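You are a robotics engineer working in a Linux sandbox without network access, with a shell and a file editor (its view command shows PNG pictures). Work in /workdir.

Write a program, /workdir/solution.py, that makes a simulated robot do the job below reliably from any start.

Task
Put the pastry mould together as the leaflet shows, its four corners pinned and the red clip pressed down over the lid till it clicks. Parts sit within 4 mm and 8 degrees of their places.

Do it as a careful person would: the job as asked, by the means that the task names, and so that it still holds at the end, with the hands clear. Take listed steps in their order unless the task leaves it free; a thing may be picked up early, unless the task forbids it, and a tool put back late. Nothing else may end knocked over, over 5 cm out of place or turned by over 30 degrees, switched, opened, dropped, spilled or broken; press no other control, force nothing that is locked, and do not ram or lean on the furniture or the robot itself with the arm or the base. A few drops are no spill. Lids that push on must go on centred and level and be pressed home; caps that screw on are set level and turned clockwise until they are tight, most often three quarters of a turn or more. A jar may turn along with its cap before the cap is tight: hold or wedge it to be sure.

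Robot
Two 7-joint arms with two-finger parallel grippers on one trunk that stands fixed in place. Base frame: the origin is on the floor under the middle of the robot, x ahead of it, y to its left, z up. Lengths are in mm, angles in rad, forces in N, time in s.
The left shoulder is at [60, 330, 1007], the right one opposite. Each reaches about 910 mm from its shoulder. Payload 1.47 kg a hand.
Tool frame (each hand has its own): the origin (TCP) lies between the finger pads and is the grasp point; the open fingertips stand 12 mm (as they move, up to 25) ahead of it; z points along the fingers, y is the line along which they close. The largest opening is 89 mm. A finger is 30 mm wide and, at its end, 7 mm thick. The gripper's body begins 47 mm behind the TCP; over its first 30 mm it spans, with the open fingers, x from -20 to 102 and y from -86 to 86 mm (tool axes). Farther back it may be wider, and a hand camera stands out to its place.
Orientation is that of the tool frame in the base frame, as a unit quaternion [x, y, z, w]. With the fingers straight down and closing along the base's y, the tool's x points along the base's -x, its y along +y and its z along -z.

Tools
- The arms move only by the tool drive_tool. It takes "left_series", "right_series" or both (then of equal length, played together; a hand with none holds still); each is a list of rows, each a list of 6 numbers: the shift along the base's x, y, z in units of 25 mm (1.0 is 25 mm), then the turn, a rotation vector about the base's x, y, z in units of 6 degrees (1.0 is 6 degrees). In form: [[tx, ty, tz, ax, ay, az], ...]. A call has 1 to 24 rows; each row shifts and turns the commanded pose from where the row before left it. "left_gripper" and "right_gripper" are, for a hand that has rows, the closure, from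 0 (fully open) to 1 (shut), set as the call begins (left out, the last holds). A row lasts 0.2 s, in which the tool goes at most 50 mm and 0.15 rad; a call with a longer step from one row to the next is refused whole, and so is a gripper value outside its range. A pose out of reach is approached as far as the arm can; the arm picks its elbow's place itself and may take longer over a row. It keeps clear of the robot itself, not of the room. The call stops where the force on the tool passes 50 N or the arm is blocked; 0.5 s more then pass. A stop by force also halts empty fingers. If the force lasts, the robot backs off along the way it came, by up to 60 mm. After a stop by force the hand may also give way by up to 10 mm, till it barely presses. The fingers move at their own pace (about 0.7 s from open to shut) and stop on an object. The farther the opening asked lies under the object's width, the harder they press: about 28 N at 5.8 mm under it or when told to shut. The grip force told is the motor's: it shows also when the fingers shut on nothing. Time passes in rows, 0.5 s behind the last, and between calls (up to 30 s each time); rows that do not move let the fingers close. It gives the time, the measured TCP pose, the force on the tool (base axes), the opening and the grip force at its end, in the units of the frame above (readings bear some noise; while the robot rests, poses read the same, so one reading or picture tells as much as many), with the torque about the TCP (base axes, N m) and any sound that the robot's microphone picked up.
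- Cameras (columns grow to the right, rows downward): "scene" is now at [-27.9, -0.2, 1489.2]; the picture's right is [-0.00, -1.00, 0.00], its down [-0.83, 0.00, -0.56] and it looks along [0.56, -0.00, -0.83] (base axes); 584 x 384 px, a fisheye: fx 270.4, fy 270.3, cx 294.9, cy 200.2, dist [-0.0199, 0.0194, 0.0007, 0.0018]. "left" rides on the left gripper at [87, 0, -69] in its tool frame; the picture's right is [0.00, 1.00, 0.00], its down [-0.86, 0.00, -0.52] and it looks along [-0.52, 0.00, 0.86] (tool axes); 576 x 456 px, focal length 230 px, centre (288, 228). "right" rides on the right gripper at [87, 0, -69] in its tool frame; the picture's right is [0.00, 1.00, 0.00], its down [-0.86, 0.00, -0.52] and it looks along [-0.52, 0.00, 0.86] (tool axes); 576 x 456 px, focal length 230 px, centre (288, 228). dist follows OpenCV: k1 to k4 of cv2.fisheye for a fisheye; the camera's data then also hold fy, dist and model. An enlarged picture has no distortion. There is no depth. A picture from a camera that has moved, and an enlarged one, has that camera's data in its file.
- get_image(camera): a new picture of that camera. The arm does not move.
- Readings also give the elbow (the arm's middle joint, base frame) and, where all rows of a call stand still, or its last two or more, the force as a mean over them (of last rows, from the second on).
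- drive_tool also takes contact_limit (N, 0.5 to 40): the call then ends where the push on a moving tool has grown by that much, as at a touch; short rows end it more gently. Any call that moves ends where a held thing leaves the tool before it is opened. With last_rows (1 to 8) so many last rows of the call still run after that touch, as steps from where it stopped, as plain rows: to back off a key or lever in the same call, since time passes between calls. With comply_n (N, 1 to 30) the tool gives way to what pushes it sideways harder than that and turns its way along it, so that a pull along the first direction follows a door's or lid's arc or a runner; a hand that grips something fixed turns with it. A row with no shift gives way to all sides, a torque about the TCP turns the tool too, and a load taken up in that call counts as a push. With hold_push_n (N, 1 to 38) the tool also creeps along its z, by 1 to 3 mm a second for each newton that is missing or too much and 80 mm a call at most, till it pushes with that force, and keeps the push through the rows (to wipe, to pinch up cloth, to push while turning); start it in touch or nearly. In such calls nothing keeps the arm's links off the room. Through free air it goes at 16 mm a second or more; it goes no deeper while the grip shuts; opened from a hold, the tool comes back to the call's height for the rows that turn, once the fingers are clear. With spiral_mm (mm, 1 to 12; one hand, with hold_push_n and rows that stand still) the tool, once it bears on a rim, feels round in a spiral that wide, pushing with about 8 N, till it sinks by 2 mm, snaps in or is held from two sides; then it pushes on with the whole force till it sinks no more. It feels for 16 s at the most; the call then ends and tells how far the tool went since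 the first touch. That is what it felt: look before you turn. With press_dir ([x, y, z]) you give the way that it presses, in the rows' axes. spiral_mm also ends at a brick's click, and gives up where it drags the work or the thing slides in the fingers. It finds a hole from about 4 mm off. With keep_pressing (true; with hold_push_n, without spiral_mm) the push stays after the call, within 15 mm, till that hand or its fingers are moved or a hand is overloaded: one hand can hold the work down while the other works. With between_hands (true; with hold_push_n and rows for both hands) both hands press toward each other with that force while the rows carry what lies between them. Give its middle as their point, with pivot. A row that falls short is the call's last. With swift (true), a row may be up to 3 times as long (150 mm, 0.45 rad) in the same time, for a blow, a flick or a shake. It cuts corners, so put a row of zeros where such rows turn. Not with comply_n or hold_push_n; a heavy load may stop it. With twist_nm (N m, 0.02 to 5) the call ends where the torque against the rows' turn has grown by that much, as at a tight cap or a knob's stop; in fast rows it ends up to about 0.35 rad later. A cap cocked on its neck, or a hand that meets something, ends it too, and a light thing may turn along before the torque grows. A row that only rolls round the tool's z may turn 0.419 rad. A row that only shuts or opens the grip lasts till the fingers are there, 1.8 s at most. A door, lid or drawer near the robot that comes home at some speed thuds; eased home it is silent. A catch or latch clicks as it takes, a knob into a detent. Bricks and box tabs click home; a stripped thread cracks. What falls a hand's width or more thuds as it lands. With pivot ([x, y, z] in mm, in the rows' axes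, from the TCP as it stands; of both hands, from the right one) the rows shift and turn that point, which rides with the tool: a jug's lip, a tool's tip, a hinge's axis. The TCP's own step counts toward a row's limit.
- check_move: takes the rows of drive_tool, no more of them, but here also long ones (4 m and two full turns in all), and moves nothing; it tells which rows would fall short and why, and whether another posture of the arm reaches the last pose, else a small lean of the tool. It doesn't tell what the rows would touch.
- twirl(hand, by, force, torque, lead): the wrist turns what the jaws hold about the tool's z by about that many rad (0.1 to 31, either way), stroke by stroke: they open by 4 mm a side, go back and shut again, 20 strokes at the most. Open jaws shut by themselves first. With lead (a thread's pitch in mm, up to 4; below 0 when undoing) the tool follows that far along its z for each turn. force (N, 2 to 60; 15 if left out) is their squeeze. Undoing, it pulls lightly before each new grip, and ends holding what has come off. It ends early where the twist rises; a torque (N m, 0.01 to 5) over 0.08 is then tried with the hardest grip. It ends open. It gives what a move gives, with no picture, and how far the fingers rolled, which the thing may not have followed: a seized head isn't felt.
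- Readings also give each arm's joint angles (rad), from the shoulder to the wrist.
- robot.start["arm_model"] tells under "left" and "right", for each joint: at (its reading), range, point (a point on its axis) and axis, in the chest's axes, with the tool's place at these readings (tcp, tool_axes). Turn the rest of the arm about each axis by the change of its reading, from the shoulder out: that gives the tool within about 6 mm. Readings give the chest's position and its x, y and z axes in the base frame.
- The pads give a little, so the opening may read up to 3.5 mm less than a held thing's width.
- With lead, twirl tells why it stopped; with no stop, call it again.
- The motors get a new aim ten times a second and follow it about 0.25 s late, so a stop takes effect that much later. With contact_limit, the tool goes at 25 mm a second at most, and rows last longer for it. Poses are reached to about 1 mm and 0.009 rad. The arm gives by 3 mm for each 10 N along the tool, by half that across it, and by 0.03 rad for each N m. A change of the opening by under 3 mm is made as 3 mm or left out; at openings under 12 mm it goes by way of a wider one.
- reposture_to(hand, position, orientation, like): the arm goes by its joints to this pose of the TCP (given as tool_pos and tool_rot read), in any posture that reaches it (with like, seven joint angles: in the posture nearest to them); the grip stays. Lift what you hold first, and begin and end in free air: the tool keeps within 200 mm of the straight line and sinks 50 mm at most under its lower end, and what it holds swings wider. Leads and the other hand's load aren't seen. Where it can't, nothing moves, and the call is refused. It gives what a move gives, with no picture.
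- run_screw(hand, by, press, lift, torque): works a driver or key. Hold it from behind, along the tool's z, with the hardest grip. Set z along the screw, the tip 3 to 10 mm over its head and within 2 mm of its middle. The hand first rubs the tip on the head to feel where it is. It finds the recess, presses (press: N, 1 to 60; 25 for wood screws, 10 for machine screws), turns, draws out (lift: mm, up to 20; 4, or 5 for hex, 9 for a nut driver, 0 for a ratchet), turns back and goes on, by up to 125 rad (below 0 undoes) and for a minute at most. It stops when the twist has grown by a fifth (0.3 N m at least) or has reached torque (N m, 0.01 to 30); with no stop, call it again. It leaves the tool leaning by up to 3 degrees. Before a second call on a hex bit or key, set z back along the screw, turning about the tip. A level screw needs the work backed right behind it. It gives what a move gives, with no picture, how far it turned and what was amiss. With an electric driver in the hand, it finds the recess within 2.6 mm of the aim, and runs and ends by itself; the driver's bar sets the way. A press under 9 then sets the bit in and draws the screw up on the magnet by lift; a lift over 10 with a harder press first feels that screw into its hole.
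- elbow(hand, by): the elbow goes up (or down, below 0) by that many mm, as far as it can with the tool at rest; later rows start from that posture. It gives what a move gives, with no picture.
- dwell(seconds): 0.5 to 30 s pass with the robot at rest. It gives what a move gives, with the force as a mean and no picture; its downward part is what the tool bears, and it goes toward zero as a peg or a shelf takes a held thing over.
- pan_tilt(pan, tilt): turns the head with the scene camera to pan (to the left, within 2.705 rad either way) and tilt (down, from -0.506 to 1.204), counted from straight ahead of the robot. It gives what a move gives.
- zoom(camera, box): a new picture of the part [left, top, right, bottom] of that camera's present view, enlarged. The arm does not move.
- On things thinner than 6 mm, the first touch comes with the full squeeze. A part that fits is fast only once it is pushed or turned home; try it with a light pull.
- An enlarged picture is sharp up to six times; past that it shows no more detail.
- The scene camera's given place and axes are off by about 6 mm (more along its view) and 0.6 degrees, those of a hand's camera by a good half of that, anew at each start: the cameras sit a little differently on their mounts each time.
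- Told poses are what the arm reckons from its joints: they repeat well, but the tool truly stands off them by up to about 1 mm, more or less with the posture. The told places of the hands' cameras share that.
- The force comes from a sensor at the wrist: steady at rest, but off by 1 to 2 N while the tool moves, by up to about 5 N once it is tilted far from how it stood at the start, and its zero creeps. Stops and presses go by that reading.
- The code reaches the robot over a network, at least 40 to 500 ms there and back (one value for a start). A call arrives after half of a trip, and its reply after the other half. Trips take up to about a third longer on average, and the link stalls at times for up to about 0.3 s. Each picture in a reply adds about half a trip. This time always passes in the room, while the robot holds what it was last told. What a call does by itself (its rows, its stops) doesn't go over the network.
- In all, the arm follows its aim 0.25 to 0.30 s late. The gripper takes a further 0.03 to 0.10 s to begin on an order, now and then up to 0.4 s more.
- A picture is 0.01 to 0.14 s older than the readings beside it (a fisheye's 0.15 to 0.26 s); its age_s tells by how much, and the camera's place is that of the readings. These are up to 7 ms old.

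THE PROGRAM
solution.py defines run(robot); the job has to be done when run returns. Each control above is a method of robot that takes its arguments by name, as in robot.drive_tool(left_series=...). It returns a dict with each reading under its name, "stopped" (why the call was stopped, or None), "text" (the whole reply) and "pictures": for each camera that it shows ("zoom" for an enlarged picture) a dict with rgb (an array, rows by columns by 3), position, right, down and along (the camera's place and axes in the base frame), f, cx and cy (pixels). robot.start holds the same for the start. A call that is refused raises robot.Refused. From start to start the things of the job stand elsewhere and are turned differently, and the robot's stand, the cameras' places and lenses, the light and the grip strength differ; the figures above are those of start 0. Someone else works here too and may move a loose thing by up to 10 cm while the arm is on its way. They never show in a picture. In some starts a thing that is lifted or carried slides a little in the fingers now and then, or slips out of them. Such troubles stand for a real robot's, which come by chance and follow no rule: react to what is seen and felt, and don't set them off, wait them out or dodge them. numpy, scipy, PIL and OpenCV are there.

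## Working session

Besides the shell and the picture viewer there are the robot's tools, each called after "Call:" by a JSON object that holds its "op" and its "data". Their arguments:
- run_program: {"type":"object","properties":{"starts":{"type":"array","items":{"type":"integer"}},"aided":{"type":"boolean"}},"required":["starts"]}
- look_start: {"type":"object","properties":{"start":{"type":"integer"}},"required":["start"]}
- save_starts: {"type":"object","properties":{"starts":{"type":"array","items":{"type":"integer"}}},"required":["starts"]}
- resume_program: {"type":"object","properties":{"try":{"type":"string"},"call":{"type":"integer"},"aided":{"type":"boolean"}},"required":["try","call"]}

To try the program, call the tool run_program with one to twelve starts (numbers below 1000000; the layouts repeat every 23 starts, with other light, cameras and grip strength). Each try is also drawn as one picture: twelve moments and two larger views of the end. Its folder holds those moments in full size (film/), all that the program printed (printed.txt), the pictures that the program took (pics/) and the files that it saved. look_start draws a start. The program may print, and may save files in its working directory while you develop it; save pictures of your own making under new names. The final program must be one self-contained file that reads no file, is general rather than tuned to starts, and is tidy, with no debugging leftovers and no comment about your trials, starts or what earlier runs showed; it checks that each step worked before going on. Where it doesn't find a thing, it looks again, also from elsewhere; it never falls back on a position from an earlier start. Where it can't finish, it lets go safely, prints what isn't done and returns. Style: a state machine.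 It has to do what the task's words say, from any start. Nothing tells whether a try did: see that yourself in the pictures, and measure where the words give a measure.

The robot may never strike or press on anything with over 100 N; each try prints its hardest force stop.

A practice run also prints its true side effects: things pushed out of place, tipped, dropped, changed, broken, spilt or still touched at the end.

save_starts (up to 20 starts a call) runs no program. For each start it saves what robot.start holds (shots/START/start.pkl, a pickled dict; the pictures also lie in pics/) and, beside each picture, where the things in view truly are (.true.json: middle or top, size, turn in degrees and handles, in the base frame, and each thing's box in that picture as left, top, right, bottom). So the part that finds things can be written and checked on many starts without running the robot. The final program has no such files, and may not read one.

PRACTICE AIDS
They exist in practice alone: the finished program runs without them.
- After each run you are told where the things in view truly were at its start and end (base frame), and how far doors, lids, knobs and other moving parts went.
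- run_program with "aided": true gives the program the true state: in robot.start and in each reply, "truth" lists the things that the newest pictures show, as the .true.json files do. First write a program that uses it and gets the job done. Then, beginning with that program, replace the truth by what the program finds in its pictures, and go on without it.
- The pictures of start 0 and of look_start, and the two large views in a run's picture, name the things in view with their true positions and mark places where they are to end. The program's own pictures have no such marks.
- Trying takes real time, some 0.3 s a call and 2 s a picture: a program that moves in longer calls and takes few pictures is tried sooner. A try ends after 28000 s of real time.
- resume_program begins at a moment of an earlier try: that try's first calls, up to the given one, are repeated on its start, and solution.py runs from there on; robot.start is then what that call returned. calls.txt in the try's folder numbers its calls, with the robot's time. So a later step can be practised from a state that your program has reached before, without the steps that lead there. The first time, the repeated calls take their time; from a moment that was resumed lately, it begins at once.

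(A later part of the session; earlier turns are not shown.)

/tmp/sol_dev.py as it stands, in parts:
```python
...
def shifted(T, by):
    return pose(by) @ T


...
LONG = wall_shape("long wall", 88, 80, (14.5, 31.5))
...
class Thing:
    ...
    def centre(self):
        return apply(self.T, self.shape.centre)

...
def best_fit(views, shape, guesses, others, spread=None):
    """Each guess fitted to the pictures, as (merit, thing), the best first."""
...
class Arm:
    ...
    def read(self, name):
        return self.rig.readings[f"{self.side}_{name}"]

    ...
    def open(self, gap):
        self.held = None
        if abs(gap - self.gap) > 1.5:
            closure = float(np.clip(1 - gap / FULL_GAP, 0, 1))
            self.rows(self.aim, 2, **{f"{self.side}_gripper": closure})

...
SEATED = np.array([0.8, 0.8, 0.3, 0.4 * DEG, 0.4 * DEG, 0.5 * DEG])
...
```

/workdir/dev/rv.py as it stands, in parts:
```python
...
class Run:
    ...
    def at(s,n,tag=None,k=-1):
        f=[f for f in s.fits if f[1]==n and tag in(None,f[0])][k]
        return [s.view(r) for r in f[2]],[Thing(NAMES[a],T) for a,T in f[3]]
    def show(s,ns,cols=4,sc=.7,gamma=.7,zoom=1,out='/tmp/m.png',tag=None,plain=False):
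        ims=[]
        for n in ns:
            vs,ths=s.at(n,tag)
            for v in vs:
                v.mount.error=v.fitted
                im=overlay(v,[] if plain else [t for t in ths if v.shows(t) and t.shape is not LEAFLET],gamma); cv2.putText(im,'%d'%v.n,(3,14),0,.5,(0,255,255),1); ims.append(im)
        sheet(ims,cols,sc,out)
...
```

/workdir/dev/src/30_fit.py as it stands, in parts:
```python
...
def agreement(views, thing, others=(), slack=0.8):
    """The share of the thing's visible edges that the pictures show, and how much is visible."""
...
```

Call:
{"op": "run_program", "data": {"starts": [47,54,58,29,36,38,39,41]}}

```text
start 47: the program ran to its end; ended at 1295 s after 708 calls; force stops 0; side effects: none; picture: runs/020_start47/film.png
truly, at the start (base frame, mm): mould sole middle [640.0, 45.0, 746.0], turned -90.0 degrees; long mould wall middle [848.0, 433.0, 747.0], turned 105.0 degrees; short mould wall middle [537.0, 305.0, 787.0], turned -113.0 degrees; long mould wall middle [693.0, 186.0, 775.0], turned -179.0 degrees; short mould wall middle [677.0, 421.0, 787.0], turned -116.0 degrees; corner pin middle [665.0, -147.0, 792.0], turned -90.0 degrees; corner pin middle [665.0, -192.0, 792.0], turned -90.0 degrees; corner pin middle [665.0, -237.0, 792.0], turned -90.0 degrees; corner pin middle [665.0, -282.0, 792.0], turned -90.0 degrees; mould lid middle [748.0, -245.0, 763.0], turned -90.0 degrees; pastry chimney middle [611.0, -385.0, 758.0], turned 162.0 degrees; pastry chimney middle [573.0, -231.0, 770.0], turned -124.0 degrees; lid clip middle [605.0, -330.0, 805.0], turned -90.0 degrees; mould lid board middle [660.0, -245.0, 762.0], turned -90.0 degrees; mould wall board middle [660.0, 335.0,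 746.0], turned -90.0 degrees
truly, at the end (base frame, mm): mould sole middle [380.0, -40.0, 746.0], turned -90.0 degrees; long mould wall middle [342.0, -40.0, 782.0], turned 89.0 degrees; short mould wall middle [378.0, -133.0, 782.0], turned -179.0 degrees; long mould wall middle [418.0, -40.0, 782.0], turned -90.0 degrees; short mould wall middle [380.0, 53.0, 782.0], turned 0.0 degrees; corner pin middle [421.0, 57.0, 797.0], turned -91.0 degrees; corner pin middle [421.0, -136.0, 797.0], turned 134.0 degrees; corner pin middle [339.0, 56.0, 797.0], turned 135.0 degrees; corner pin middle [337.0, -137.0, 797.0], turned -136.0 degrees; mould lid middle [695.0, -140.0, 779.0], turned -80.0 degrees; pastry chimney middle [392.0, -115.0, 764.0], turned -62.0 degrees; lid clip middle [401.0, 221.0, 793.0], turned 90.0 degrees
Looking again: the long wall slipped out of the left hand.
Looking again: the lid slipped out of the right hand.
Looking again: the lid is not where it was.
Looking again: the lid is not where it was.
Looking again: the lid is not where it was.
Looking again: the lid is not where it was.
Looking again: the chimney is not seen in its place.
Looking again: the chimney is not seen in its place.
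Looking again: no hand can take the lid.
Looking again: no hand can take the lid.
Not done: lid, clip, chimney, chimney

start 54: the program ran to its end; ended at 788 s after 496 calls; force stops 0; side effects: none; picture: runs/020_start54/film.png
truly, at the start (base frame, mm): mould sole middle [638.0, 8.0, 746.0], turned -87.0 degrees; long mould wall middle [835.0, 276.0, 748.0], turned 78.0 degrees; short mould wall middle [553.0, 472.0, 748.0], turned 21.0 degrees; long mould wall middle [555.0, 322.0, 787.0], turned -173.0 degrees; short mould wall middle [556.0, 258.0, 787.0], turned -11.0 degrees; corner pin middle [665.0, -197.0, 792.0], turned -90.0 degrees; corner pin middle [665.0, -242.0, 792.0], turned -90.0 degrees; corner pin middle [665.0, -287.0, 792.0], turned -90.0 degrees; corner pin middle [665.0, -332.0, 792.0], turned -90.0 degrees; mould lid middle [746.0, -325.0, 763.0], turned 100.0 degrees; pastry chimney middle [721.0, -155.0, 758.0], turned 116.0 degrees; pastry chimney middle [651.0, -157.0, 758.0], turned -73.0 degrees; lid clip middle [605.0, -380.0, 805.0], turned -90.0 degrees; mould lid board middle [660.0, -295.0, 762.0], turned -90.0 degrees; mould wall board middle [645.0, 278.0, 746.0], turned -91.0 degrees
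truly, at the end (base frame, mm): mould sole middle [381.0, -39.0, 746.0], turned 90.0 degrees; long mould wall middle [343.0, -39.0, 782.0], turned 90.0 degrees; short mould wall middle [380.0, 54.0, 782.0], turned 0.0 degrees; long mould wall middle [418.0, -39.0, 782.0], turned -90.0 degrees; short mould wall middle [381.0, -132.0, 782.0], turned 180.0 degrees; corner pin middle [423.0, -136.0, 797.0], turned -46.0 degrees; corner pin middle [421.0, 58.0, 797.0], turned -135.0 degrees; corner pin middle [341.0, -136.0, 797.0], turned -134.0 degrees; corner pin middle [338.0, 57.0, 797.0], turned 135.0 degrees; mould lid middle [381.0, -38.0, 823.0], turned 90.0 degrees; pastry chimney middle [381.0, 23.0, 824.0], turned -63.0 degrees; pastry chimney middle [382.0, -97.0, 824.0], turned 108.0 degrees; lid clip middle [381.0, -39.0, 800.0], turned 90.0 degrees
The mould is put together.

start 58: the program ran to its end; ended at 935 s after 461 calls; force stops 0; side effects: none; picture: runs/020_start58/film.png
truly, at the start (base frame, mm): mould sole middle [590.0, -5.0, 746.0], turned -90.0 degrees; long mould wall middle [654.0, 306.0, 787.0], turned 64.0 degrees; short mould wall middle [748.0, 161.0, 747.0], turned 99.0 degrees; long mould wall middle [610.0, 329.0, 787.0], turned 71.0 degrees; short mould wall middle [546.0, 402.0, 787.0], turned -19.0 degrees; corner pin middle [615.0, -197.0, 792.0], turned -90.0 degrees; corner pin middle [615.0, -242.0, 792.0], turned -90.0 degrees; corner pin middle [615.0, -287.0, 792.0], turned -90.0 degrees; corner pin middle [615.0, -332.0, 792.0], turned -90.0 degrees; mould lid middle [698.0, -295.0, 763.0], turned -90.0 degrees; pastry chimney middle [709.0, -166.0, 770.0], turned -12.0 degrees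; pastry chimney middle [527.0, -344.0, 770.0], turned 171.0 degrees; lid clip middle [555.0, -380.0, 805.0], turned -90.0 degrees; mould lid board middle [610.0, -295.0, 762.0], turned -90.0 degrees; mould wall board middle [608.0, 330.0, 746.0], turned -109.0 degrees
truly, at the end (base frame, mm): mould sole middle [380.0, 42.0, 746.0], turned -90.0 degrees; long mould wall middle [342.0, 42.0, 782.0], turned 90.0 degrees; short mould wall middle [378.0, 135.0, 782.0], turned 0.0 degrees; long mould wall middle [417.0, 43.0, 782.0], turned -90.0 degrees; short mould wall middle [381.0, -50.0, 782.0], turned -180.0 degrees; corner pin middle [419.0, 139.0, 797.0], turned -91.0 degrees; corner pin middle [422.0, -53.0, 797.0], turned -100.0 degrees; corner pin middle [337.0, 140.0, 797.0], turned 134.0 degrees; corner pin middle [340.0, -54.0, 797.0], turned -90.0 degrees; mould lid middle [380.0, 42.0, 822.0], turned -90.0 degrees; pastry chimney middle [380.0, 101.0, 824.0], turned -13.0 degrees; pastry chimney middle [381.0, -18.0, 824.0], turned 170.0 degrees; lid clip middle [380.0, 42.0, 800.0], turned 90.0 degrees
The mould is put together.

start 29: the program ran to its end; ended at 855 s after 469 calls; force stops 0; side effects: none; picture: runs/020_start29/film.png
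truly, at the start (base frame, mm): mould sole middle [610.0, 62.0, 746.0], turned -92.0 degrees; long mould wall middle [771.0, 260.0, 750.0], turned -99.0 degrees; short mould wall middle [634.0, 266.0, 787.0], turned -78.0 degrees; long mould wall middle [599.0, 362.0, 787.0], turned 75.0 degrees; short mould wall middle [556.0, 450.0, 787.0], turned 92.0 degrees; corner pin middle [614.0, -149.0, 792.0], turned -90.0 degrees; corner pin middle [614.0, -194.0, 792.0], turned -90.0 degrees; corner pin middle [614.0, -239.0, 792.0], turned -90.0 degrees; corner pin middle [614.0, -284.0, 792.0], turned -90.0 degrees; mould lid middle [697.0, -248.0, 763.0], turned -90.0 degrees; pastry chimney middle [706.0, -125.0, 770.0], turned 96.0 degrees; pastry chimney middle [530.0, -295.0, 770.0], turned -2.0 degrees; lid clip middle [554.0, -332.0, 805.0], turned -90.0 degrees; mould wall board middle [597.0, 362.0, 746.0], turned -105.0 degrees; mould lid board middle [609.0, -247.0, 762.0], turned -90.0 degrees
truly, at the end (base frame, mm): mould sole middle [380.0, 39.0, 746.0], turned -90.0 degrees; long mould wall middle [342.0, 40.0, 782.0], turned 90.0 degrees; short mould wall middle [379.0, -53.0, 782.0], turned -179.0 degrees; long mould wall middle [418.0, 40.0, 782.0], turned -90.0 degrees; short mould wall middle [378.0, 132.0, 782.0], turned 0.0 degrees; corner pin middle [421.0, -56.0, 797.0], turned 90.0 degrees; corner pin middle [420.0, 136.0, 797.0], turned 91.0 degrees; corner pin middle [337.0, -57.0, 797.0], turned -137.0 degrees; corner pin middle [336.0, 136.0, 797.0], turned 134.0 degrees; mould lid middle [382.0, 42.0, 822.0], turned 90.0 degrees; pastry chimney middle [382.0, 102.0, 824.0], turned -83.0 degrees; pastry chimney middle [383.0,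 -18.0, 824.0], turned 178.0 degrees; lid clip middle [380.0, 39.0, 800.0], turned 89.0 degrees
The mould is put together.

start 36: the program ran to its end; ended at 804 s after 500 calls; force stops 0; side effects: none; picture: runs/020_start36/film.png
truly, at the start (base frame, mm): mould sole middle [599.0, 149.0, 746.0], turned -89.0 degrees; long mould wall middle [733.0, 370.0, 787.0], turned 85.0 degrees; short mould wall middle [573.0, 599.0, 753.0], turned 131.0 degrees; long mould wall middle [624.0, 453.0, 787.0], turned -85.0 degrees; short mould wall middle [809.0, 534.0, 748.0], turned -99.0 degrees; corner pin middle [615.0, -47.0, 792.0], turned -90.0 degrees; corner pin middle [615.0, -92.0, 792.0], turned -90.0 degrees; corner pin middle [615.0, -137.0, 792.0], turned -90.0 degrees; corner pin middle [615.0, -182.0, 792.0], turned -90.0 degrees; mould lid middle [698.0, -145.0, 763.0], turned -90.0 degrees; pastry chimney middle [540.0, -50.0, 770.0], turned -90.0 degrees; pastry chimney middle [567.0, -176.0, 770.0], turned 126.0 degrees; lid clip middle [555.0, -230.0, 805.0], turned -90.0 degrees
truly, at the end (base frame, mm): mould sole middle [359.0, 39.0, 746.0], turned 90.0 degrees; long mould wall middle [322.0, 40.0, 782.0], turned 90.0 degrees; short mould wall middle [360.0, -54.0, 782.0], turned 179.0 degrees; long mould wall middle [397.0, 39.0, 782.0], turned -90.0 degrees; short mould wall middle [358.0, 132.0, 782.0], turned 0.0 degrees; corner pin middle [400.0, 136.0, 797.0], turned -89.0 degrees; corner pin middle [402.0, -58.0, 797.0], turned -103.0 degrees; corner pin middle [317.0, 136.0, 797.0], turned 135.0 degrees; corner pin middle [319.0, -56.0, 797.0], turned -90.0 degrees; mould lid middle [359.0, 38.0,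 823.0], turned 90.0 degrees; pastry chimney middle [360.0, -22.0, 824.0], turned -90.0 degrees; pastry chimney middle [360.0, 98.0, 824.0], turned 126.0 degrees; lid clip middle [359.0, 39.0, 800.0], turned -90.0 degrees
Looking again: the hand met something on its way to the lid.
The mould is put together.

start 38: the program ran to its end; ended at 1124 s after 592 calls; force stops 0; side effects: none; picture: runs/020_start38/film.png
truly, at the start (base frame, mm): mould sole middle [590.0, 45.0, 746.0], turned -90.0 degrees; long mould wall middle [755.0, 338.0, 787.0], turned -90.0 degrees; short mould wall middle [549.0, 315.0, 787.0], turned 113.0 degrees; long mould wall middle [700.0, 388.0, 787.0], turned 92.0 degrees; short mould wall middle [538.0, 423.0, 787.0], turned 11.0 degrees; corner pin middle [615.0, -147.0, 792.0], turned -90.0 degrees; corner pin middle [615.0, -192.0, 792.0], turned -90.0 degrees; corner pin middle [615.0, -237.0, 792.0], turned -90.0 degrees; corner pin middle [615.0, -282.0, 792.0], turned -90.0 degrees; mould lid middle [698.0, -245.0, 763.0], turned -90.0 degrees; pastry chimney middle [569.0, -386.0, 758.0], turned 97.0 degrees; pastry chimney middle [566.0, -265.0, 770.0], turned 121.0 degrees; lid clip middle [555.0, -330.0, 805.0], turned -90.0 degrees; mould wall board middle [622.0, 331.0, 746.0], turned -85.0 degrees; mould lid board middle [610.0, -245.0, 762.0], turned -90.0 degrees
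truly, at the end (base frame, mm): mould sole middle [381.0, 40.0, 746.0], turned 90.0 degrees; long mould wall middle [343.0, 51.0, 782.0], turned 90.0 degrees; short mould wall middle [381.0, -52.0, 782.0], turned -180.0 degrees; long mould wall middle [419.0, 41.0, 782.0], turned -90.0 degrees; short mould wall middle [370.0, -201.0, 775.0], turned -90.0 degrees; corner pin middle [615.0, -147.0, 792.0], turned -90.0 degrees; corner pin middle [615.0, -192.0, 792.0], turned -90.0 degrees; corner pin middle [615.0, -237.0, 792.0], turned -90.0 degrees; corner pin middle [615.0, -282.0, 792.0], turned -90.0 degrees; mould lid middle [698.0, -245.0, 763.0], turned -90.0 degrees; pastry chimney middle [569.0, -386.0, 758.0], turned 97.0 degrees; pastry chimney middle [566.0, -265.0, 770.0], turned 121.0 degrees; lid clip middle [555.0, -330.0, 805.0], turned -90.0 degrees
Looking again: the short wall slipped out of the left hand.
Looking again: the short wall slipped out of the left hand.
Looking again: the short wall slipped out of the left hand.
Looking again: the short wall met something over its place.
Looking again: the short wall met something over its place.
Looking again: the short wall met something over its place.
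Looking again: the short wall met something over its place.
Looking again: the short wall met something over its place.
Looking again: the short wall met something over its place.
Not done: short wall, pin, pin, pin, pin, lid, clip, chimney, chimney

start 39: the program ran to its end; ended at 839 s after 435 calls; force stops 0; side effects: none; picture: runs/020_start39/film.png
truly, at the start (base frame, mm): mould sole middle [606.0, 77.0, 746.0], turned -87.0 degrees; long mould wall middle [736.0, 260.0, 787.0], turned 97.0 degrees; short mould wall middle [533.0, 348.0, 787.0], turned 116.0 degrees; long mould wall middle [617.0, 369.0, 787.0], turned 88.0 degrees; short mould wall middle [747.0, 427.0, 787.0], turned 91.0 degrees; corner pin middle [615.0, -147.0, 792.0], turned -90.0 degrees; corner pin middle [615.0, -192.0, 792.0], turned -90.0 degrees; corner pin middle [615.0, -237.0, 792.0], turned -90.0 degrees; corner pin middle [615.0, -282.0, 792.0], turned -90.0 degrees; mould lid middle [698.0, -245.0, 763.0], turned -90.0 degrees; pastry chimney middle [729.0, -102.0, 758.0], turned 172.0 degrees; pastry chimney middle [550.0, -276.0, 770.0], turned 19.0 degrees; lid clip middle [555.0, -330.0, 805.0], turned -90.0 degrees; mould lid board middle [610.0, -245.0, 762.0], turned -90.0 degrees; mould wall board middle [614.0, 369.0, 746.0], turned -92.0 degrees
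truly, at the end (base frame, mm): mould sole middle [380.0, 41.0, 746.0], turned 90.0 degrees; long mould wall middle [342.0, 40.0, 782.0], turned 90.0 degrees; short mould wall middle [380.0, -52.0, 782.0], turned 180.0 degrees; long mould wall middle [417.0, 41.0, 782.0], turned -90.0 degrees; short mould wall middle [378.0, 133.0, 782.0], turned 0.0 degrees; corner pin middle [421.0, -56.0, 797.0], turned 89.0 degrees; corner pin middle [420.0, 136.0, 797.0], turned 91.0 degrees; corner pin middle [339.0, -55.0, 797.0], turned 90.0 degrees; corner pin middle [337.0, 137.0, 797.0], turned 136.0 degrees; mould lid middle [380.0, 42.0, 822.0], turned 90.0 degrees; pastry chimney middle [380.0, 102.0, 824.0], turned 22.0 degrees; pastry chimney middle [380.0, -17.0, 824.0], turned -162.0 degrees; lid clip middle [380.0, 41.0, 800.0], turned -91.0 degrees
The mould is put together.

start 41: the program ran to its end; ended at 1222 s after 635 calls; force stops 0; side effects: none; picture: runs/020_start41/film.png
truly, at the start (base frame, mm): mould sole middle [602.0, 197.0, 746.0], turned -91.0 degrees; long mould wall middle [746.0, 513.0, 787.0], turned -71.0 degrees; short mould wall middle [629.0, 595.0, 787.0], turned 133.0 degrees; long mould wall middle [665.0, 393.0, 787.0], turned -99.0 degrees; short mould wall middle [527.0, 546.0, 787.0], turned -67.0 degrees; corner pin middle [615.0, 3.0, 792.0], turned -90.0 degrees; corner pin middle [615.0, -42.0, 792.0], turned -90.0 degrees; corner pin middle [615.0, -87.0, 792.0], turned -90.0 degrees; corner pin middle [615.0, -132.0, 792.0], turned -90.0 degrees; mould lid middle [698.0, -95.0, 763.0], turned -90.0 degrees; pastry chimney middle [540.0, 0.0, 770.0], turned -90.0 degrees; pastry chimney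 middle [567.0, -65.0, 770.0], turned -21.0 degrees; lid clip middle [555.0, -180.0, 805.0], turned -90.0 degrees; mould lid board middle [610.0, -95.0, 762.0], turned -90.0 degrees; mould wall board middle [623.0, 476.0, 746.0], turned -86.0 degrees
truly, at the end (base frame, mm): mould sole middle [359.0, -42.0, 746.0], turned -90.0 degrees; long mould wall middle [322.0, -42.0, 782.0], turned 89.0 degrees; short mould wall middle [360.0, 51.0, 782.0], turned 0.0 degrees; long mould wall middle [397.0, -42.0, 782.0], turned -90.0 degrees; short mould wall middle [359.0, -135.0, 782.0], turned -180.0 degrees; corner pin middle [401.0, 54.0, 797.0], turned -135.0 degrees; corner pin middle [319.0, 55.0, 797.0], turned -90.0 degrees; corner pin middle [318.0, -139.0, 797.0], turned -89.0 degrees; corner pin middle [400.0, -138.0, 797.0], turned -47.0 degrees; mould lid middle [360.0, -43.0, 823.0], turned -90.0 degrees; pastry chimney middle [360.0, -103.0, 824.0], turned -90.0 degrees; pastry chimney middle [361.0, 17.0, 824.0], turned -18.0 degrees; lid clip middle [359.0, -42.0, 800.0], turned -89.0 degrees
Looking again: the long wall has left its place.
Looking again: the long wall has left its place.
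Looking again: the long wall has left its place.
Looking again: the long wall has left its place.
The mould is put together.
```

```bash
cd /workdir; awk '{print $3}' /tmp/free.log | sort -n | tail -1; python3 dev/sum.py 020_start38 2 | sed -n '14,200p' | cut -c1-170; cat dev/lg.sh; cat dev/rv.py
```

```text
3129
  found chimney [ 569.1 -385.5  758. ] yaw -0.0 tilt 0.0 0.6
#31  plan sole [590 45 746 ] 90 tilt 0 left w 53 gap 66 feel True lean 0 0 0.1s
    == set_down #47 sole
#85  plan long wall [701 389 787 ] 91 tilt 0 left w 3 gap 25 lean 0 0 0.2s
    #105 long wall   misfit [-0.2  0.4 -0.1] 0.1 OK m 0.7
#109  plan long wall [755 339 787 ] -89 tilt 0 left w 3 gap 25 lean 0 0 0.1s
    #130 long wall   misfit [-0.4 -0.4  0.2] 0.1 OK m 0.7
#134  plan short wall [548 316 786] 113 tilt 0 left w 3 gap 25 lean 0 0 0.3s
    #158 short wall   misfit [-0.7  0.2  0. ] 0.1 OK m 0.7
#162  plan short wall [539 424 787] 10 tilt 0 left w 3 gap 25 lean 0 0 0.2s
== insert #172 short wall !! TROUBLE the short wall slipped out of the left hand
    == seek #174 short wall
  found short wall [439.3 169.1 750.6] yaw -107.2 tilt 93.5 0.6
  lost short wall [453.3 204.5 885.4] yaw 2.7 tilt 0.3
#186  plan short wall [439 169 750] -107 tilt 93 left w 3 gap 15 feel True lean 9 4 1.3s
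    == hand_over #200 short wall
== hand_over #200 short wall !! TROUBLE the short wall slipped out of the left hand
    == seek #202 short wall
  found long wall [383.8  38.9 759.8] yaw -89.3 tilt 90.7 0.7
  found short wall [380.6 -79.7 748.3] yaw -174.3 tilt 86.0 0.6
  found short wall [456.  -63.4 750.3] yaw -13.5 tilt 93.3 0.5
  lost long wall [421.4  38.7 781.7] yaw -89.7 tilt 0.2
  lost short wall [383.  -52.9 781.7] yaw 179.9 tilt 0.2
  lost short wall [429.3  -0.7 988.9] yaw -59.9 tilt 45.2
#213  plan short wall [456 -63 750] -13 tilt 93 left w 3 gap 15 feel True lean 10 4 aside True 1.6s
    == hand_over #229 short wall
== hand_over #229 short wall !! TROUBLE the short wall slipped out of the left hand
    == seek #231 short wall
  found short wall [503.7  13.1 747.5] yaw 100.4 tilt 93.0 0.6
  lost short wall [498.8  11.5 899.5] yaw 118.0 tilt 73.2
#242  plan short wall [379 -80 748] -174 tilt 86 left w 17 gap 31 skew 10 lean 6 10 aside True 3.1s
    == hand_over #256 short wall
    == set_down #270 short wall
    == seek #279 short wall
#289  plan long wall [382 38 760] -89 tilt 90 left w 3 gap 15 feel True lean 3 4 1.2s
    == hand_over #305 long wall
    #332 long wall   misfit [-0.6  0.4  0. ] 0.3 OK m 0.7
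#336  plan short wall [ 340 -198 774] 90 tilt 0 left w 3 gap 25 lean 0 0 1.5s
    #362 short wall   misfit [ 0.8 -0.5 -0. ] 0.1 OK m 0.7
#366  plan short wall [503 13 747] 100 tilt 93 left w 66 gap 82 lean 3 3 1.7s
    == hand_over #380 short wall
== insert #394 short wall !! TROUBLE the short wall met something over its place
    == put_away #399 short wall
    == seek #407 short wall
#417  plan short wall [ 370 -198 774] -89 tilt 0 left w 3 gap 25 lean 0 0 0.5s
== insert #427 short wall !! TROUBLE the short wall met something over its place
    == put_away #433 short wall
    == seek #441 short wall
#451  plan short wall [ 371 -199 774] -89 tilt 0 left w 3 gap 25 lean 0 0 0.5s
== insert #461 short wall !! TROUBLE the short wall met something over its place
    == put_away #467 short wall
    == seek #475 short wall
#484  plan short wall [ 370 -199 774] -89 tilt 0 left w 3 gap 25 lean 0 0 0.5s
== insert #495 short wall !! TROUBLE the short wall met something over its place
    == put_away #504 short wall
    == seek #512 short wall
#522  plan short wall [ 370 -200 774] -89 tilt 0 left w 3 gap 25 lean 0 0 0.4s
== insert #532 short wall !! TROUBLE the short wall met something over its place
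    == put_away #538 short wall
    == seek #546 short wall
#555  plan short wall [ 370 -201 774] -89 tilt 0 left w 3 gap 25 lean 0 0 0.5s
== insert #565 short wall !! TROUBLE the short wall met something over its place
    == put_away #574 short wall
    == seek #582 short wall
  >> Not done: short wall, pin, pin, pin, pin, lid, clip, chimney, chimney
#!/bin/bash
# lg.sh run from to
python3 - "$@" <<'P'
import sys,re,glob
d=sorted(glob.glob('/workdir/runs/'+sys.argv[1]+'*'))[0]; a,b=int(sys.argv[2]),int(sys.argv[3]); n=0
for l in open(d+'/log.txt'):
    m=re.search(r'#(\d+)',l)
    if m: n=int(m.group(1))
    if a<=n<=b:
        l=re.sub(r'wob.*','',l.rstrip()); l=l.replace("{'contact_limit': ",'L').replace('drive ','').replace(', ',' ')
        print(re.sub(' +',' ',l)[:230])
P
# exec after dv.py: run viewer
import os,json
NAMES={s.name:s for s in (SOLE,LONG,SHORT,PIN,LID,CHIMNEY,CLIP,WALL_BOARD,LID_BOARD,LEAFLET)}
class Run:
    def __init__(s,d):
        s.d=d if d.startswith('/') else sorted(glob.glob('/workdir/runs/'+d+'*'))[0]
        s.fits=pickle.load(open(s.d+'/fits.pkl','rb'))
        zc=[int(l.split()[0]) for l in open(s.d+'/calls.txt') if l.split()[-1]=='zoom']
        zp=sorted(glob.glob(s.d+'/pics/*_zoom.png'),key=lambda p:int(os.path.basename(p).split('_')[0]))
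        s.pic=dict(zip(zc,zp)); s.mounts={}
    def view(s,rec):
        n,cam,T,told,wood,hands=rec
        p=json.load(open(s.pic[n][:-3]+'json')); p['rgb']=cv2.imread(s.pic[n])[...,::-1].copy()
        m=s.mounts.setdefault(cam,Mount(6,.6) if cam=='scene' else Mount(3.5,.35)); m.wood=wood
        v=View(p,m,[Thing({'fore':FOREARM,'upper':UPPER_ARM}.get(k) or hand_shape(k),H) for k,H in hands])
        d=inv(v.told)@T; m.error=np.r_[d[:3,3],rotvec(d[:3,:3])]; v.n=n; v.cam=cam; v.fitted=m.error.copy(); return v
    def at(s,n,tag=None,k=-1):
        f=[f for f in s.fits if f[1]==n and tag in(None,f[0])][k]
        return [s.view(r) for r in f[2]],[Thing(NAMES[a],T) for a,T in f[3]]
    def show(s,ns,cols=4,sc=.7,gamma=.7,zoom=1,out='/tmp/m.png',tag=None,plain=False):
        ims=[]
        for n in ns:
            vs,ths=s.at(n,tag)
            for v in vs:
                v.mount.error=v.fitted
                im=overlay(v,[] if plain else [t for t in ths if v.shows(t) and t.shape is not LEAFLET],gamma); cv2.putText(im,'%d'%v.n,(3,14),0,.5,(0,255,255),1); ims.append(im)
        sheet(ims,cols,sc,out)
def crop(v,things,pt,half,size=400,gamma=.8,dots=True):
    c,q=v.project(np.array(pt,float)); h=v.f*half/q[2]; k=size/2/h
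    M=np.array([[k,0,size/2-k*c[0]],[0,k,size/2-k*c[1]]])
    im=cv2.warpAffine((255*(v.rgb[...,::-1]/255.)**gamma).astype('u1'),M,(size,size),flags=cv2.INTER_CUBIC)
    for th in things if dots else ():
        pts=v.visible(th,bulk_of([t for t in things if t is not th])).points
        for u,w in v.project(apply(th.T,pts))[0]@M[:,:2].T+M[:,2]: cv2.circle(im,(int(u*8),int(w*8)),8,(255,0,255),-1,cv2.LINE_AA,3)
    cv2.putText(im,str(getattr(v,'n','')),(3,14),0,.5,(0,255,255),1); return im
```

```bash
cd /workdir && dev/lg.sh 020_start38 200 213 | grep -v "repos\| l n\| r n"; dev/lg.sh 020_start38 394 399; cat > /tmp/v.py <<'EOF'
exec(open('/workdir/dev/dv.py').read()); exec(open('/workdir/dev/rv.py').read())
r=Run('020_start38'); print([(f[0],f[1]) for f in r.fits if 200<f[1]<400 and f[0]!='confirm'])
r.show([213],cols=3,sc=.8,tag='stock')
EOF
python3 /tmp/v.py
```

```text
== carry #200 short wall
== hand_over #200 short wall
!! TROUBLE the short wall slipped out of the left hand
== recover #202 short wall
== seek #202 short wall
 confirm sole [382. 40. 745.6] yaw 90.4 tilt 0.0 moved 0.0 0.0 0.24 False
 gone? sole [382. 40. 745.6] yaw 90.4 tilt 0.0 0.24 True
 gone? sole [382. 40. 745.6] yaw 90.4 tilt 0.0 0.26 False
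 gone? long wall [421.4 38.7 781.7] yaw -89.7 tilt 0.2 0.18 True
 gone? short wall [383. -52.9 781.7] yaw 179.9 tilt 0.2 0.16 True
 watch long wall [421.4 38.7 781.7] yaw -89.7 tilt 0.2 [ 2.1 -0.2 -0.1] [1.6 1.7 0.1] 0.21981005540073037 m 0.14 AMISS
 watch short wall [383. -52.9 781.7] yaw 179.9 tilt 0.2 [0.5 0.1 0.1] [-0.4 0.3 0. ] 0.5030108721310403 m 0.13 AMISS
 confirm long wall [421.4 38.7 781.7] yaw -89.7 tilt 0.2 moved 0.0 0.0 0.18 0.13 False
 confirm short wall [383. -52.9 781.7] yaw 179.9 tilt 0.2 moved 0.0 0.0 0.16 0.16 False
 confirm short wall [429.3 -0.7 988.9] yaw -59.9 tilt 45.2 moved 0.0 0.0 0.08 0.07 False
 confirm pin [ 616.3 -147.9 791.4] yaw 0.0 tilt 0.0 moved 1.4 0.0 0.5 True
 found long wall [383.8 38.9 759.8] yaw -89.3 tilt 90.7 0.74
 found short wall [380.6 -79.7 748.3] yaw -174.3 tilt 86.0 0.62
 found short wall [456. -63.4 750.3] yaw -13.5 tilt 93.3 0.57
 lost long wall [421.4 38.7 781.7] yaw -89.7 tilt 0.2
 lost short wall [383. -52.9 781.7] yaw 179.9 tilt 0.2
 lost short wall [429.3 -0.7 988.9] yaw -59.9 tilt 45.2
 stock 12s
== choose #213 short wall
 plan short wall [456. -63.4 750.3] yaw -13.5 tilt 93.3 left w 3 gap 15 skew 0 feel True lean 10 cost 4.7 aside True 1.6s
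== approach #213 short wall
 #394 724s repos l n0 [249.3 640.3 1049.4] F [0.3 0.1 0.1] gap 77.0
== carry #394 short wall
== insert #394 short wall
 #395 727s repos r n0 [393.1 133.9 920.8] F [-0.3 0.1 -0.7] gap 3.0
 gauge #397 d [-0.2 -0.4 0.6] [ 0. -0.2 0. ] m 0.67 sole 0.45 [-0.7 4.3 99.9] 
 #398 730s r n1 L4} [393.4 133.7 921.5] F [-0.3 0.1 -0.7] gap 3.0
 #399 735s r n23 L4} [393.6 134.1 842.8] F [-0.5 0.1 0.0] gap 3.0 TOUCH
!! TROUBLE the short wall met something over its place
== recover #399 short wall
== put_away #399 short wall
[('watch', 213), ('stock', 213), ('watch', 242), ('stock', 242), ('gauge', 260), ('gauge', 263), ('gauge', 274), ('watch', 289), ('stock', 289), ('gauge', 309), ('gauge', 312), ('gauge', 323), ('gauge', 326), ('gauge', 330), ('watch', 336), ('release', 336), ('gauge', 350), ('gauge', 354), ('gauge', 358), ('watch', 366), ('release', 366), ('gauge', 384), ('gauge', 387), ('gauge', 397)]
```

View /tmp/m.png

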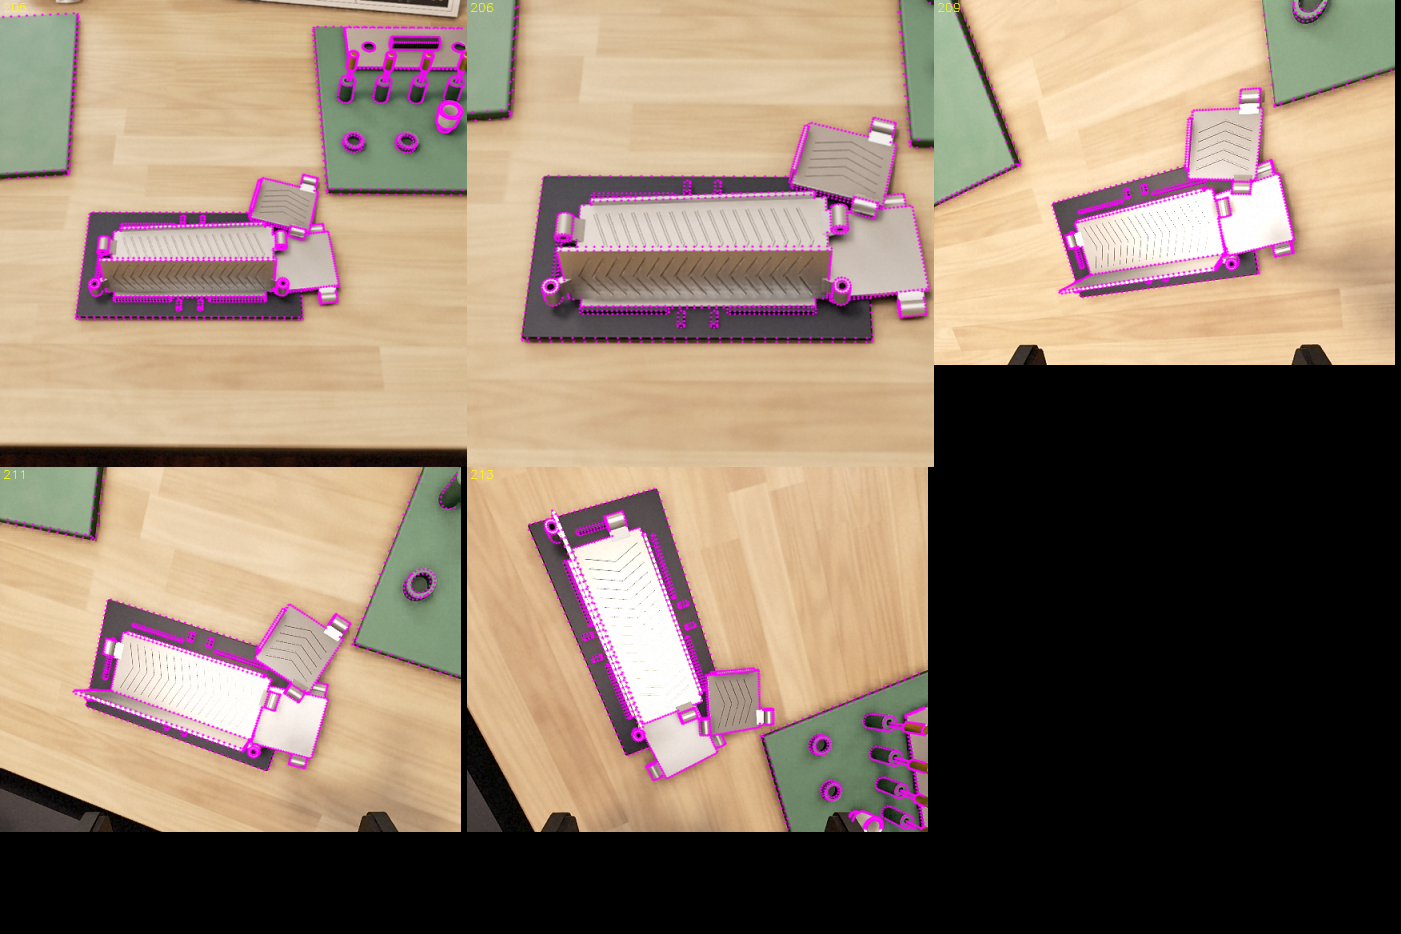

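```bash
cd /workdir && cat > /tmp/v.py <<'EOF'
exec(open('/workdir/dev/dv.py').read()); exec(open('/workdir/dev/rv.py').read())
r=Run('020_start38')
for n,tag in ((213,'stock'),(242,'stock'),(289,'stock'),(323,'gauge'),(336,'release'),(366,'release'),(397,'gauge'),(417,'stock')):
    vs,ths=r.at(n,tag)
    w=min((t for t in ths if t.shape is LONG),key=lambda t:abs(t.centre[0]-343)); T=w.T; out=[]
    for dy in (0,4,8,11,14):
        m,th=best_fit(vs,LONG,[shifted(T,(0,dy,0))],[t for t in ths if t is not w],SEATED)[0]; out.append('%.1f:%.2f'%(th.centre[1],m))
    print(n,w.centre,out,round(agreement(vs,w,ths)[1]))
r.show([397],cols=2,sc=1,tag='gauge')
EOF
python3 /tmp/v.py
```

```text
213 [343.94  39.9  781.4 ] ['39.8:0.63', '40.2:0.61', '47.8:0.37', '51.0:0.34', '54.3:0.32'] 662
242 [343.26  39.7  781.65] ['39.6:0.65', '39.9:0.64', '48.0:0.33', '50.7:0.32', '52.7:0.30'] 682
289 [342.87  39.75 781.5 ] ['39.7:0.32', '43.4:0.30', '51.2:0.61', '51.5:0.62', '51.8:0.63'] 413
323 [342.59  39.67 781.34] ['39.6:0.43', '44.2:0.43', '51.0:0.74', '51.3:0.76', '51.6:0.76'] 302
336 [342.58  39.62 781.62] ['39.6:0.45', '43.3:0.45', '50.9:0.77', '51.2:0.78', '51.5:0.78'] 296
366 [342.64  39.57 781.59] ['39.6:0.47', '42.8:0.45', '51.0:0.74', '51.3:0.76', '51.7:0.76'] 215
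397 [342.87  39.63 781.45] ['39.6:0.45', '43.1:0.46', '50.9:0.71', '51.2:0.73', '51.5:0.72'] 240
417 [342.91  39.9  781.54] ['39.9:0.42', '43.4:0.40', '51.1:0.67', '51.5:0.70', '51.8:0.70'] 355
```

View /tmp/m.png

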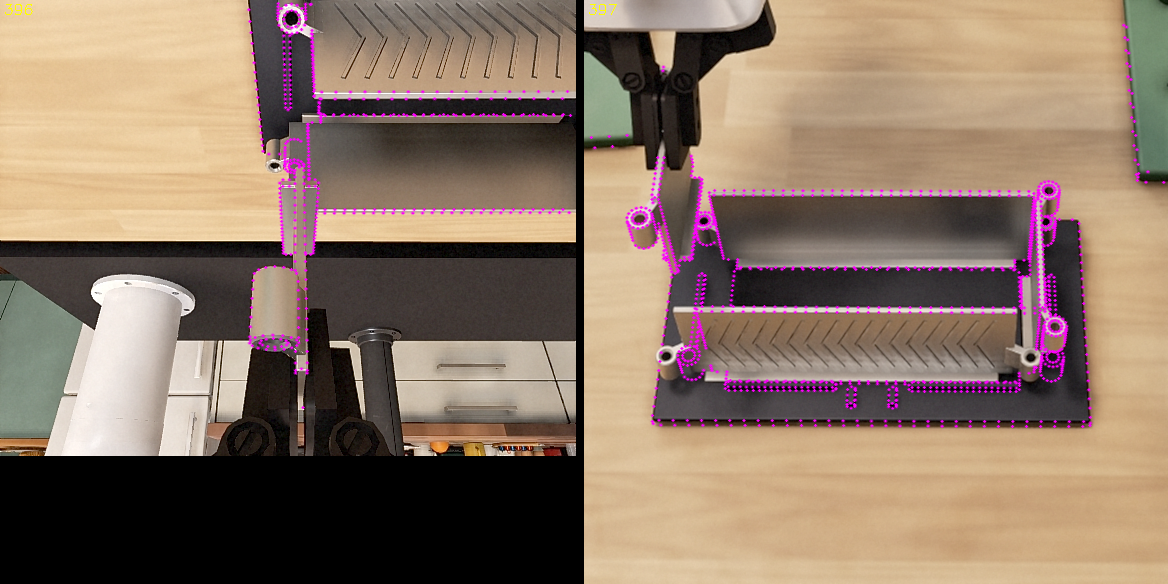

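```bash
cd /workdir && for r in 020_start38 020_start47 019_start9 018_start10; do echo "## $r"; grep -B5 "TROUBLE.*slipped" runs/$r/log.txt | grep -v "^==" | sed "s/{'contact_limit': /L/; s/drive //; s/  */ /g" | cut -c1-170; done
```

```text
## 020_start38
 #172 313s l n9 L8} [538.4, 419.6, 866.6] F [0.0, 0.2, -0.1] gap 3.0 
 #173 314s l n2 [537.4, 419.6, 914.1] F [-0.2, 0.2, -0.6] gap 3.0 
 #174 316s repos l n0 [453.4, 201.7, 920.1] F [-1.1, -5.1, 1.6] gap 0.0 STOP stopped (left hand): the held thing left the tool; the commanded pose is now the measured one
!! TROUBLE the short wall slipped out of the left hand
--
 #200 365s l n9 L8} [470.2, 162.9, 821.8] F [-0.1, -0.1, -0.6] gap 3.0 
 #201 367s l n2 [469.9, 162.4, 880.2] F [0.0, -0.2, 0.0] gap 3.0 
 #202 370s repos l n0 [464.7, 19.8, 982.5] F [0.3, -0.2, 0.6] gap 0.0 STOP stopped (left hand): the held thing left the tool; the commanded pose is now the measured one |
!! TROUBLE the short wall slipped out of the left hand
--
 #229 432s l n9 L8} [467.3, -33.6, 822.7] F [-0.2, -0.1, -0.4] gap 3.0 
 #230 434s l n2 [466.7, -33.9, 882.8] F [0.1, 0.0, -0.5] gap 3.0 
 #231 438s repos l n0 [463.4, -5.3, 912.8] F [-0.4, -0.3, -0.1] gap 0.0 STOP stopped (left hand): the held thing left the tool; the commanded pose is now the measured one
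!! TROUBLE the short wall slipped out of the left hand
## 020_start47
 #120 206s l n8 L5.0} [806.1, 421.8, 779.9] F [0.3, 0.3, -0.4] gap 14.0 
 #121 208s l n11 L5.0} [807.9, 422.6, 774.4] F [0.1, 0.0, 0.0] gap 14.0 TOUCH
 #122 209s l n1 [807.0, 422.7, 775.3] F [0.0, 0.5, -0.7] gap 14.0 
 #123 210s l n2 [806.8, 421.9, 775.4] F [0.0, 0.4, 0.0] gap 2.8 
 #124 212s l n9 L8} [807.7, 422.5, 797.1] F [0.2, 0.1, -0.2] gap 0.0 STOP stopped in row 5 (left hand): the held thing left the tool; the commanded pose is now the measur
!! TROUBLE the long wall slipped out of the left hand
--
 #385 656s r n9 L8} [746.9, -246.7, 832.2] F [0.5, 0.3, -1.8] gap 12.0 
 #386 658s r n2 [746.6, -246.3, 880.6] F [0.8, -0.1, -1.4] gap 12.0 
 #387 659s repos r n0 [654.8, -122.6, 914.8] F [-0.8, 2.0, -0.1] gap 0.0 STOP stopped (right hand): the held thing left the tool; the commanded pose is now the measured o
!! TROUBLE the lid slipped out of the right hand
## 019_start9
 #125 288s l n2 [766.2, 303.4, 877.1] F [0.7, 0.2, -1.4] gap 2.7 
 #126 refused reposture_to [0.02, 0.88, 0.04, 1.01, -0.04, 1.16, -1.48] [0.37, 0.49, 0.0, 1.43, 0.59, 1.74, 2.4]
 #127 292s repos l n0 [633.9, 142.4, 910.4] F [1.2, 0.2, 0.2] gap 0.0 STOP stopped (left hand): the held thing left the tool; the commanded pose is now the measured one |
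!! TROUBLE the long wall slipped out of the left hand
--
 #221 484s l n9 L8} [601.1, 401.1, 866.0] F [-0.2, 0.0, -0.5] gap 2.7 
 #222 486s l n2 [601.1, 401.1, 914.5] F [0.0, -0.1, -0.3] gap 2.7 
 #223 488s repos l n0 [534.8, 209.0, 923.3] F [-0.3, -3.4, 1.3] gap 0.0 STOP stopped (left hand): the held thing left the tool; the commanded pose is now the measured one
!! TROUBLE the short wall slipped out of the left hand
## 018_start10
 #44 98s l n4 [602.0, 160.4, 792.3] F [-0.2, 0.1, -9.5] gap 53.1 
 #45 100s l n3 [602.1, 160.9, 874.7] F [0.2, -0.3, -9.2] gap 53.1 
 #46 104s repos l n0 [411.7, 45.7, 887.2] F [-1.0, -0.2, -0.4] gap 0.0 STOP stopped (left hand): the held thing left the tool; the commanded pose is now the measured one
!! TROUBLE the sole slipped out of the left hand
--
 #172 304s l n9 L8} [618.2, 349.1, 868.5] F [-0.6, 0.3, -0.4] gap 2.9 
 #173 305s l n2 [617.7, 348.9, 914.6] F [-0.4, 0.2, -0.6] gap 2.9 
 #174 307s repos l n0 [447.4, 5.0, 917.9] F [-7.0, -5.0, 0.6] gap 0.0 STOP stopped (left hand): the held thing left the tool; the commanded pose is now the measured one |
!! TROUBLE the short wall slipped out of the left hand
```

```bash
cd /workdir && python3 dev/sum.py 020_start47 2 | sed -n '14,200p' | grep -v "OK m\|plan pin" | cut -c1-170
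```

```text
  found chimney [ 610.3 -386.9  758. ] yaw 0.0 tilt 0.0 0.6
#29  plan sole [638 44 746 ] 89 tilt 0 left w 53 gap 66 feel True lean 0 0 0.1s
    == set_down #44 sole
#82  plan long wall [692 186 775 ] -179 tilt 0 left w 3 gap 25 lean 0 0 0.3s
#110  plan long wall [846 432 747] 104 tilt 94 left w 3 gap 15 skew 18 feel True lean 14 7 0.5s
== grasp #118 long wall !! TROUBLE the long wall slipped out of the left hand
    == seek #126 long wall
  found long wall [852.  434.7 747.8] yaw 105.1 tilt 92.0 0.5
  lost long wall [845.4 432.5 783.3] yaw 104.9 tilt 73.5
#137  plan long wall [852 434 747] 105 tilt 92 left w 3 gap 15 skew 18 feel True lean 16 7 0.5s
    == hand_over #152 long wall
#190  plan short wall [535 304 787 ] -113 tilt 0 left w 3 gap 25 lean 0 0 0.3s
#221  plan short wall [675 420 786] -115 tilt 0 left w 3 gap 25 lean 0 0 0.2s
#375  plan lid [ 747 -246 763] 89 tilt 0 right w 10 gap 32 lean 0 0 0.1s
== insert #385 lid !! TROUBLE the lid slipped out of the right hand
    == seek #387 lid
  found lid [376.4 -41.7 824.1] yaw 89.4 tilt 6.8 0.3
  lost lid [ 654.9 -122.4  890.2] yaw 90.6 tilt 0.6
#399  plan lid [376 -41 824] 89 tilt 6 left w 10 gap 32 lean 7 0 0.1s
== approach #399 lid !! TROUBLE the lid is not where it was
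    == seek #404 lid
#413  plan lid [377 -42 822] 89 tilt 6 left w 10 gap 32 lean 7 0 0.1s
== approach #413 lid !! TROUBLE the lid is not where it was
    == seek #417 lid
#426  plan lid [376 -42 822] 89 tilt 6 left w 10 gap 32 lean 6 0 0.1s
== approach #426 lid !! TROUBLE the lid is not where it was
    == seek #430 lid
#439  plan lid [377 -42 822] 89 tilt 6 left w 10 gap 32 lean 6 0 0.1s
== approach #439 lid !! TROUBLE the lid is not where it was
    == seek #443 lid
  found lid [379.8 -41.  818. ] yaw 89.6 tilt 1.0 0.3
  lost lid [377.4 -42.4 822.5] yaw 89.9 tilt 6.3
#452  plan clip [ 603 -331 805] 90 tilt 0 right w 27 gap 49 lean 0 0 0.1s
    == press #475 clip
#483  plan chimney [ 571 -233 769] -0 tilt 0 right w 26 gap 46 lean 0 0 0.3s
== release #502 chimney !! TROUBLE the chimney is not seen in its place
    == seek #506 chimney
  found chimney [343.4 -99.6 751.6] yaw -87.5 tilt 86.0 0.2
  lost chimney [ 379.2 -100.   823.1] yaw 90.0 tilt 0.0
#516  plan chimney [ 610 -386 758 ] 0 tilt 0 right w 26 gap 46 lean 0 0 10.4s
== release #539 chimney !! TROUBLE the chimney is not seen in its place
    == seek #543 chimney
  lost chimney [378.9 -99.3 823.2] yaw 89.9 tilt 0.1
  lost chimney [343.4 -99.6 751.6] yaw -87.5 tilt 86.0
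    == survey #553 chimney
  found chimney [ 391.2 -115.7  763.6] yaw 26.4 tilt 86.0 0.5
  found lid [ 690.8 -141.3  772.3] yaw -79.6 tilt 147.1 0.4
  lost lid [379.5 -39.8 821.6] yaw 90.0 tilt 0.7
#582  plan clip [379 -40 799] 90 tilt 0 left w 27 gap 49 lean 0 0 aside True 0.1s
    == set_down #591 clip
    == seek #601 clip
    == survey #611 clip
== choose #637 clip !! TROUBLE no hand can take the lid
    == seek #637 lid
    == survey #645 lid
== choose #672 lid !! TROUBLE no hand can take the lid
    == seek #672 lid
    == survey #681 lid
  >> Not done: lid, clip, chimney, chimney
```

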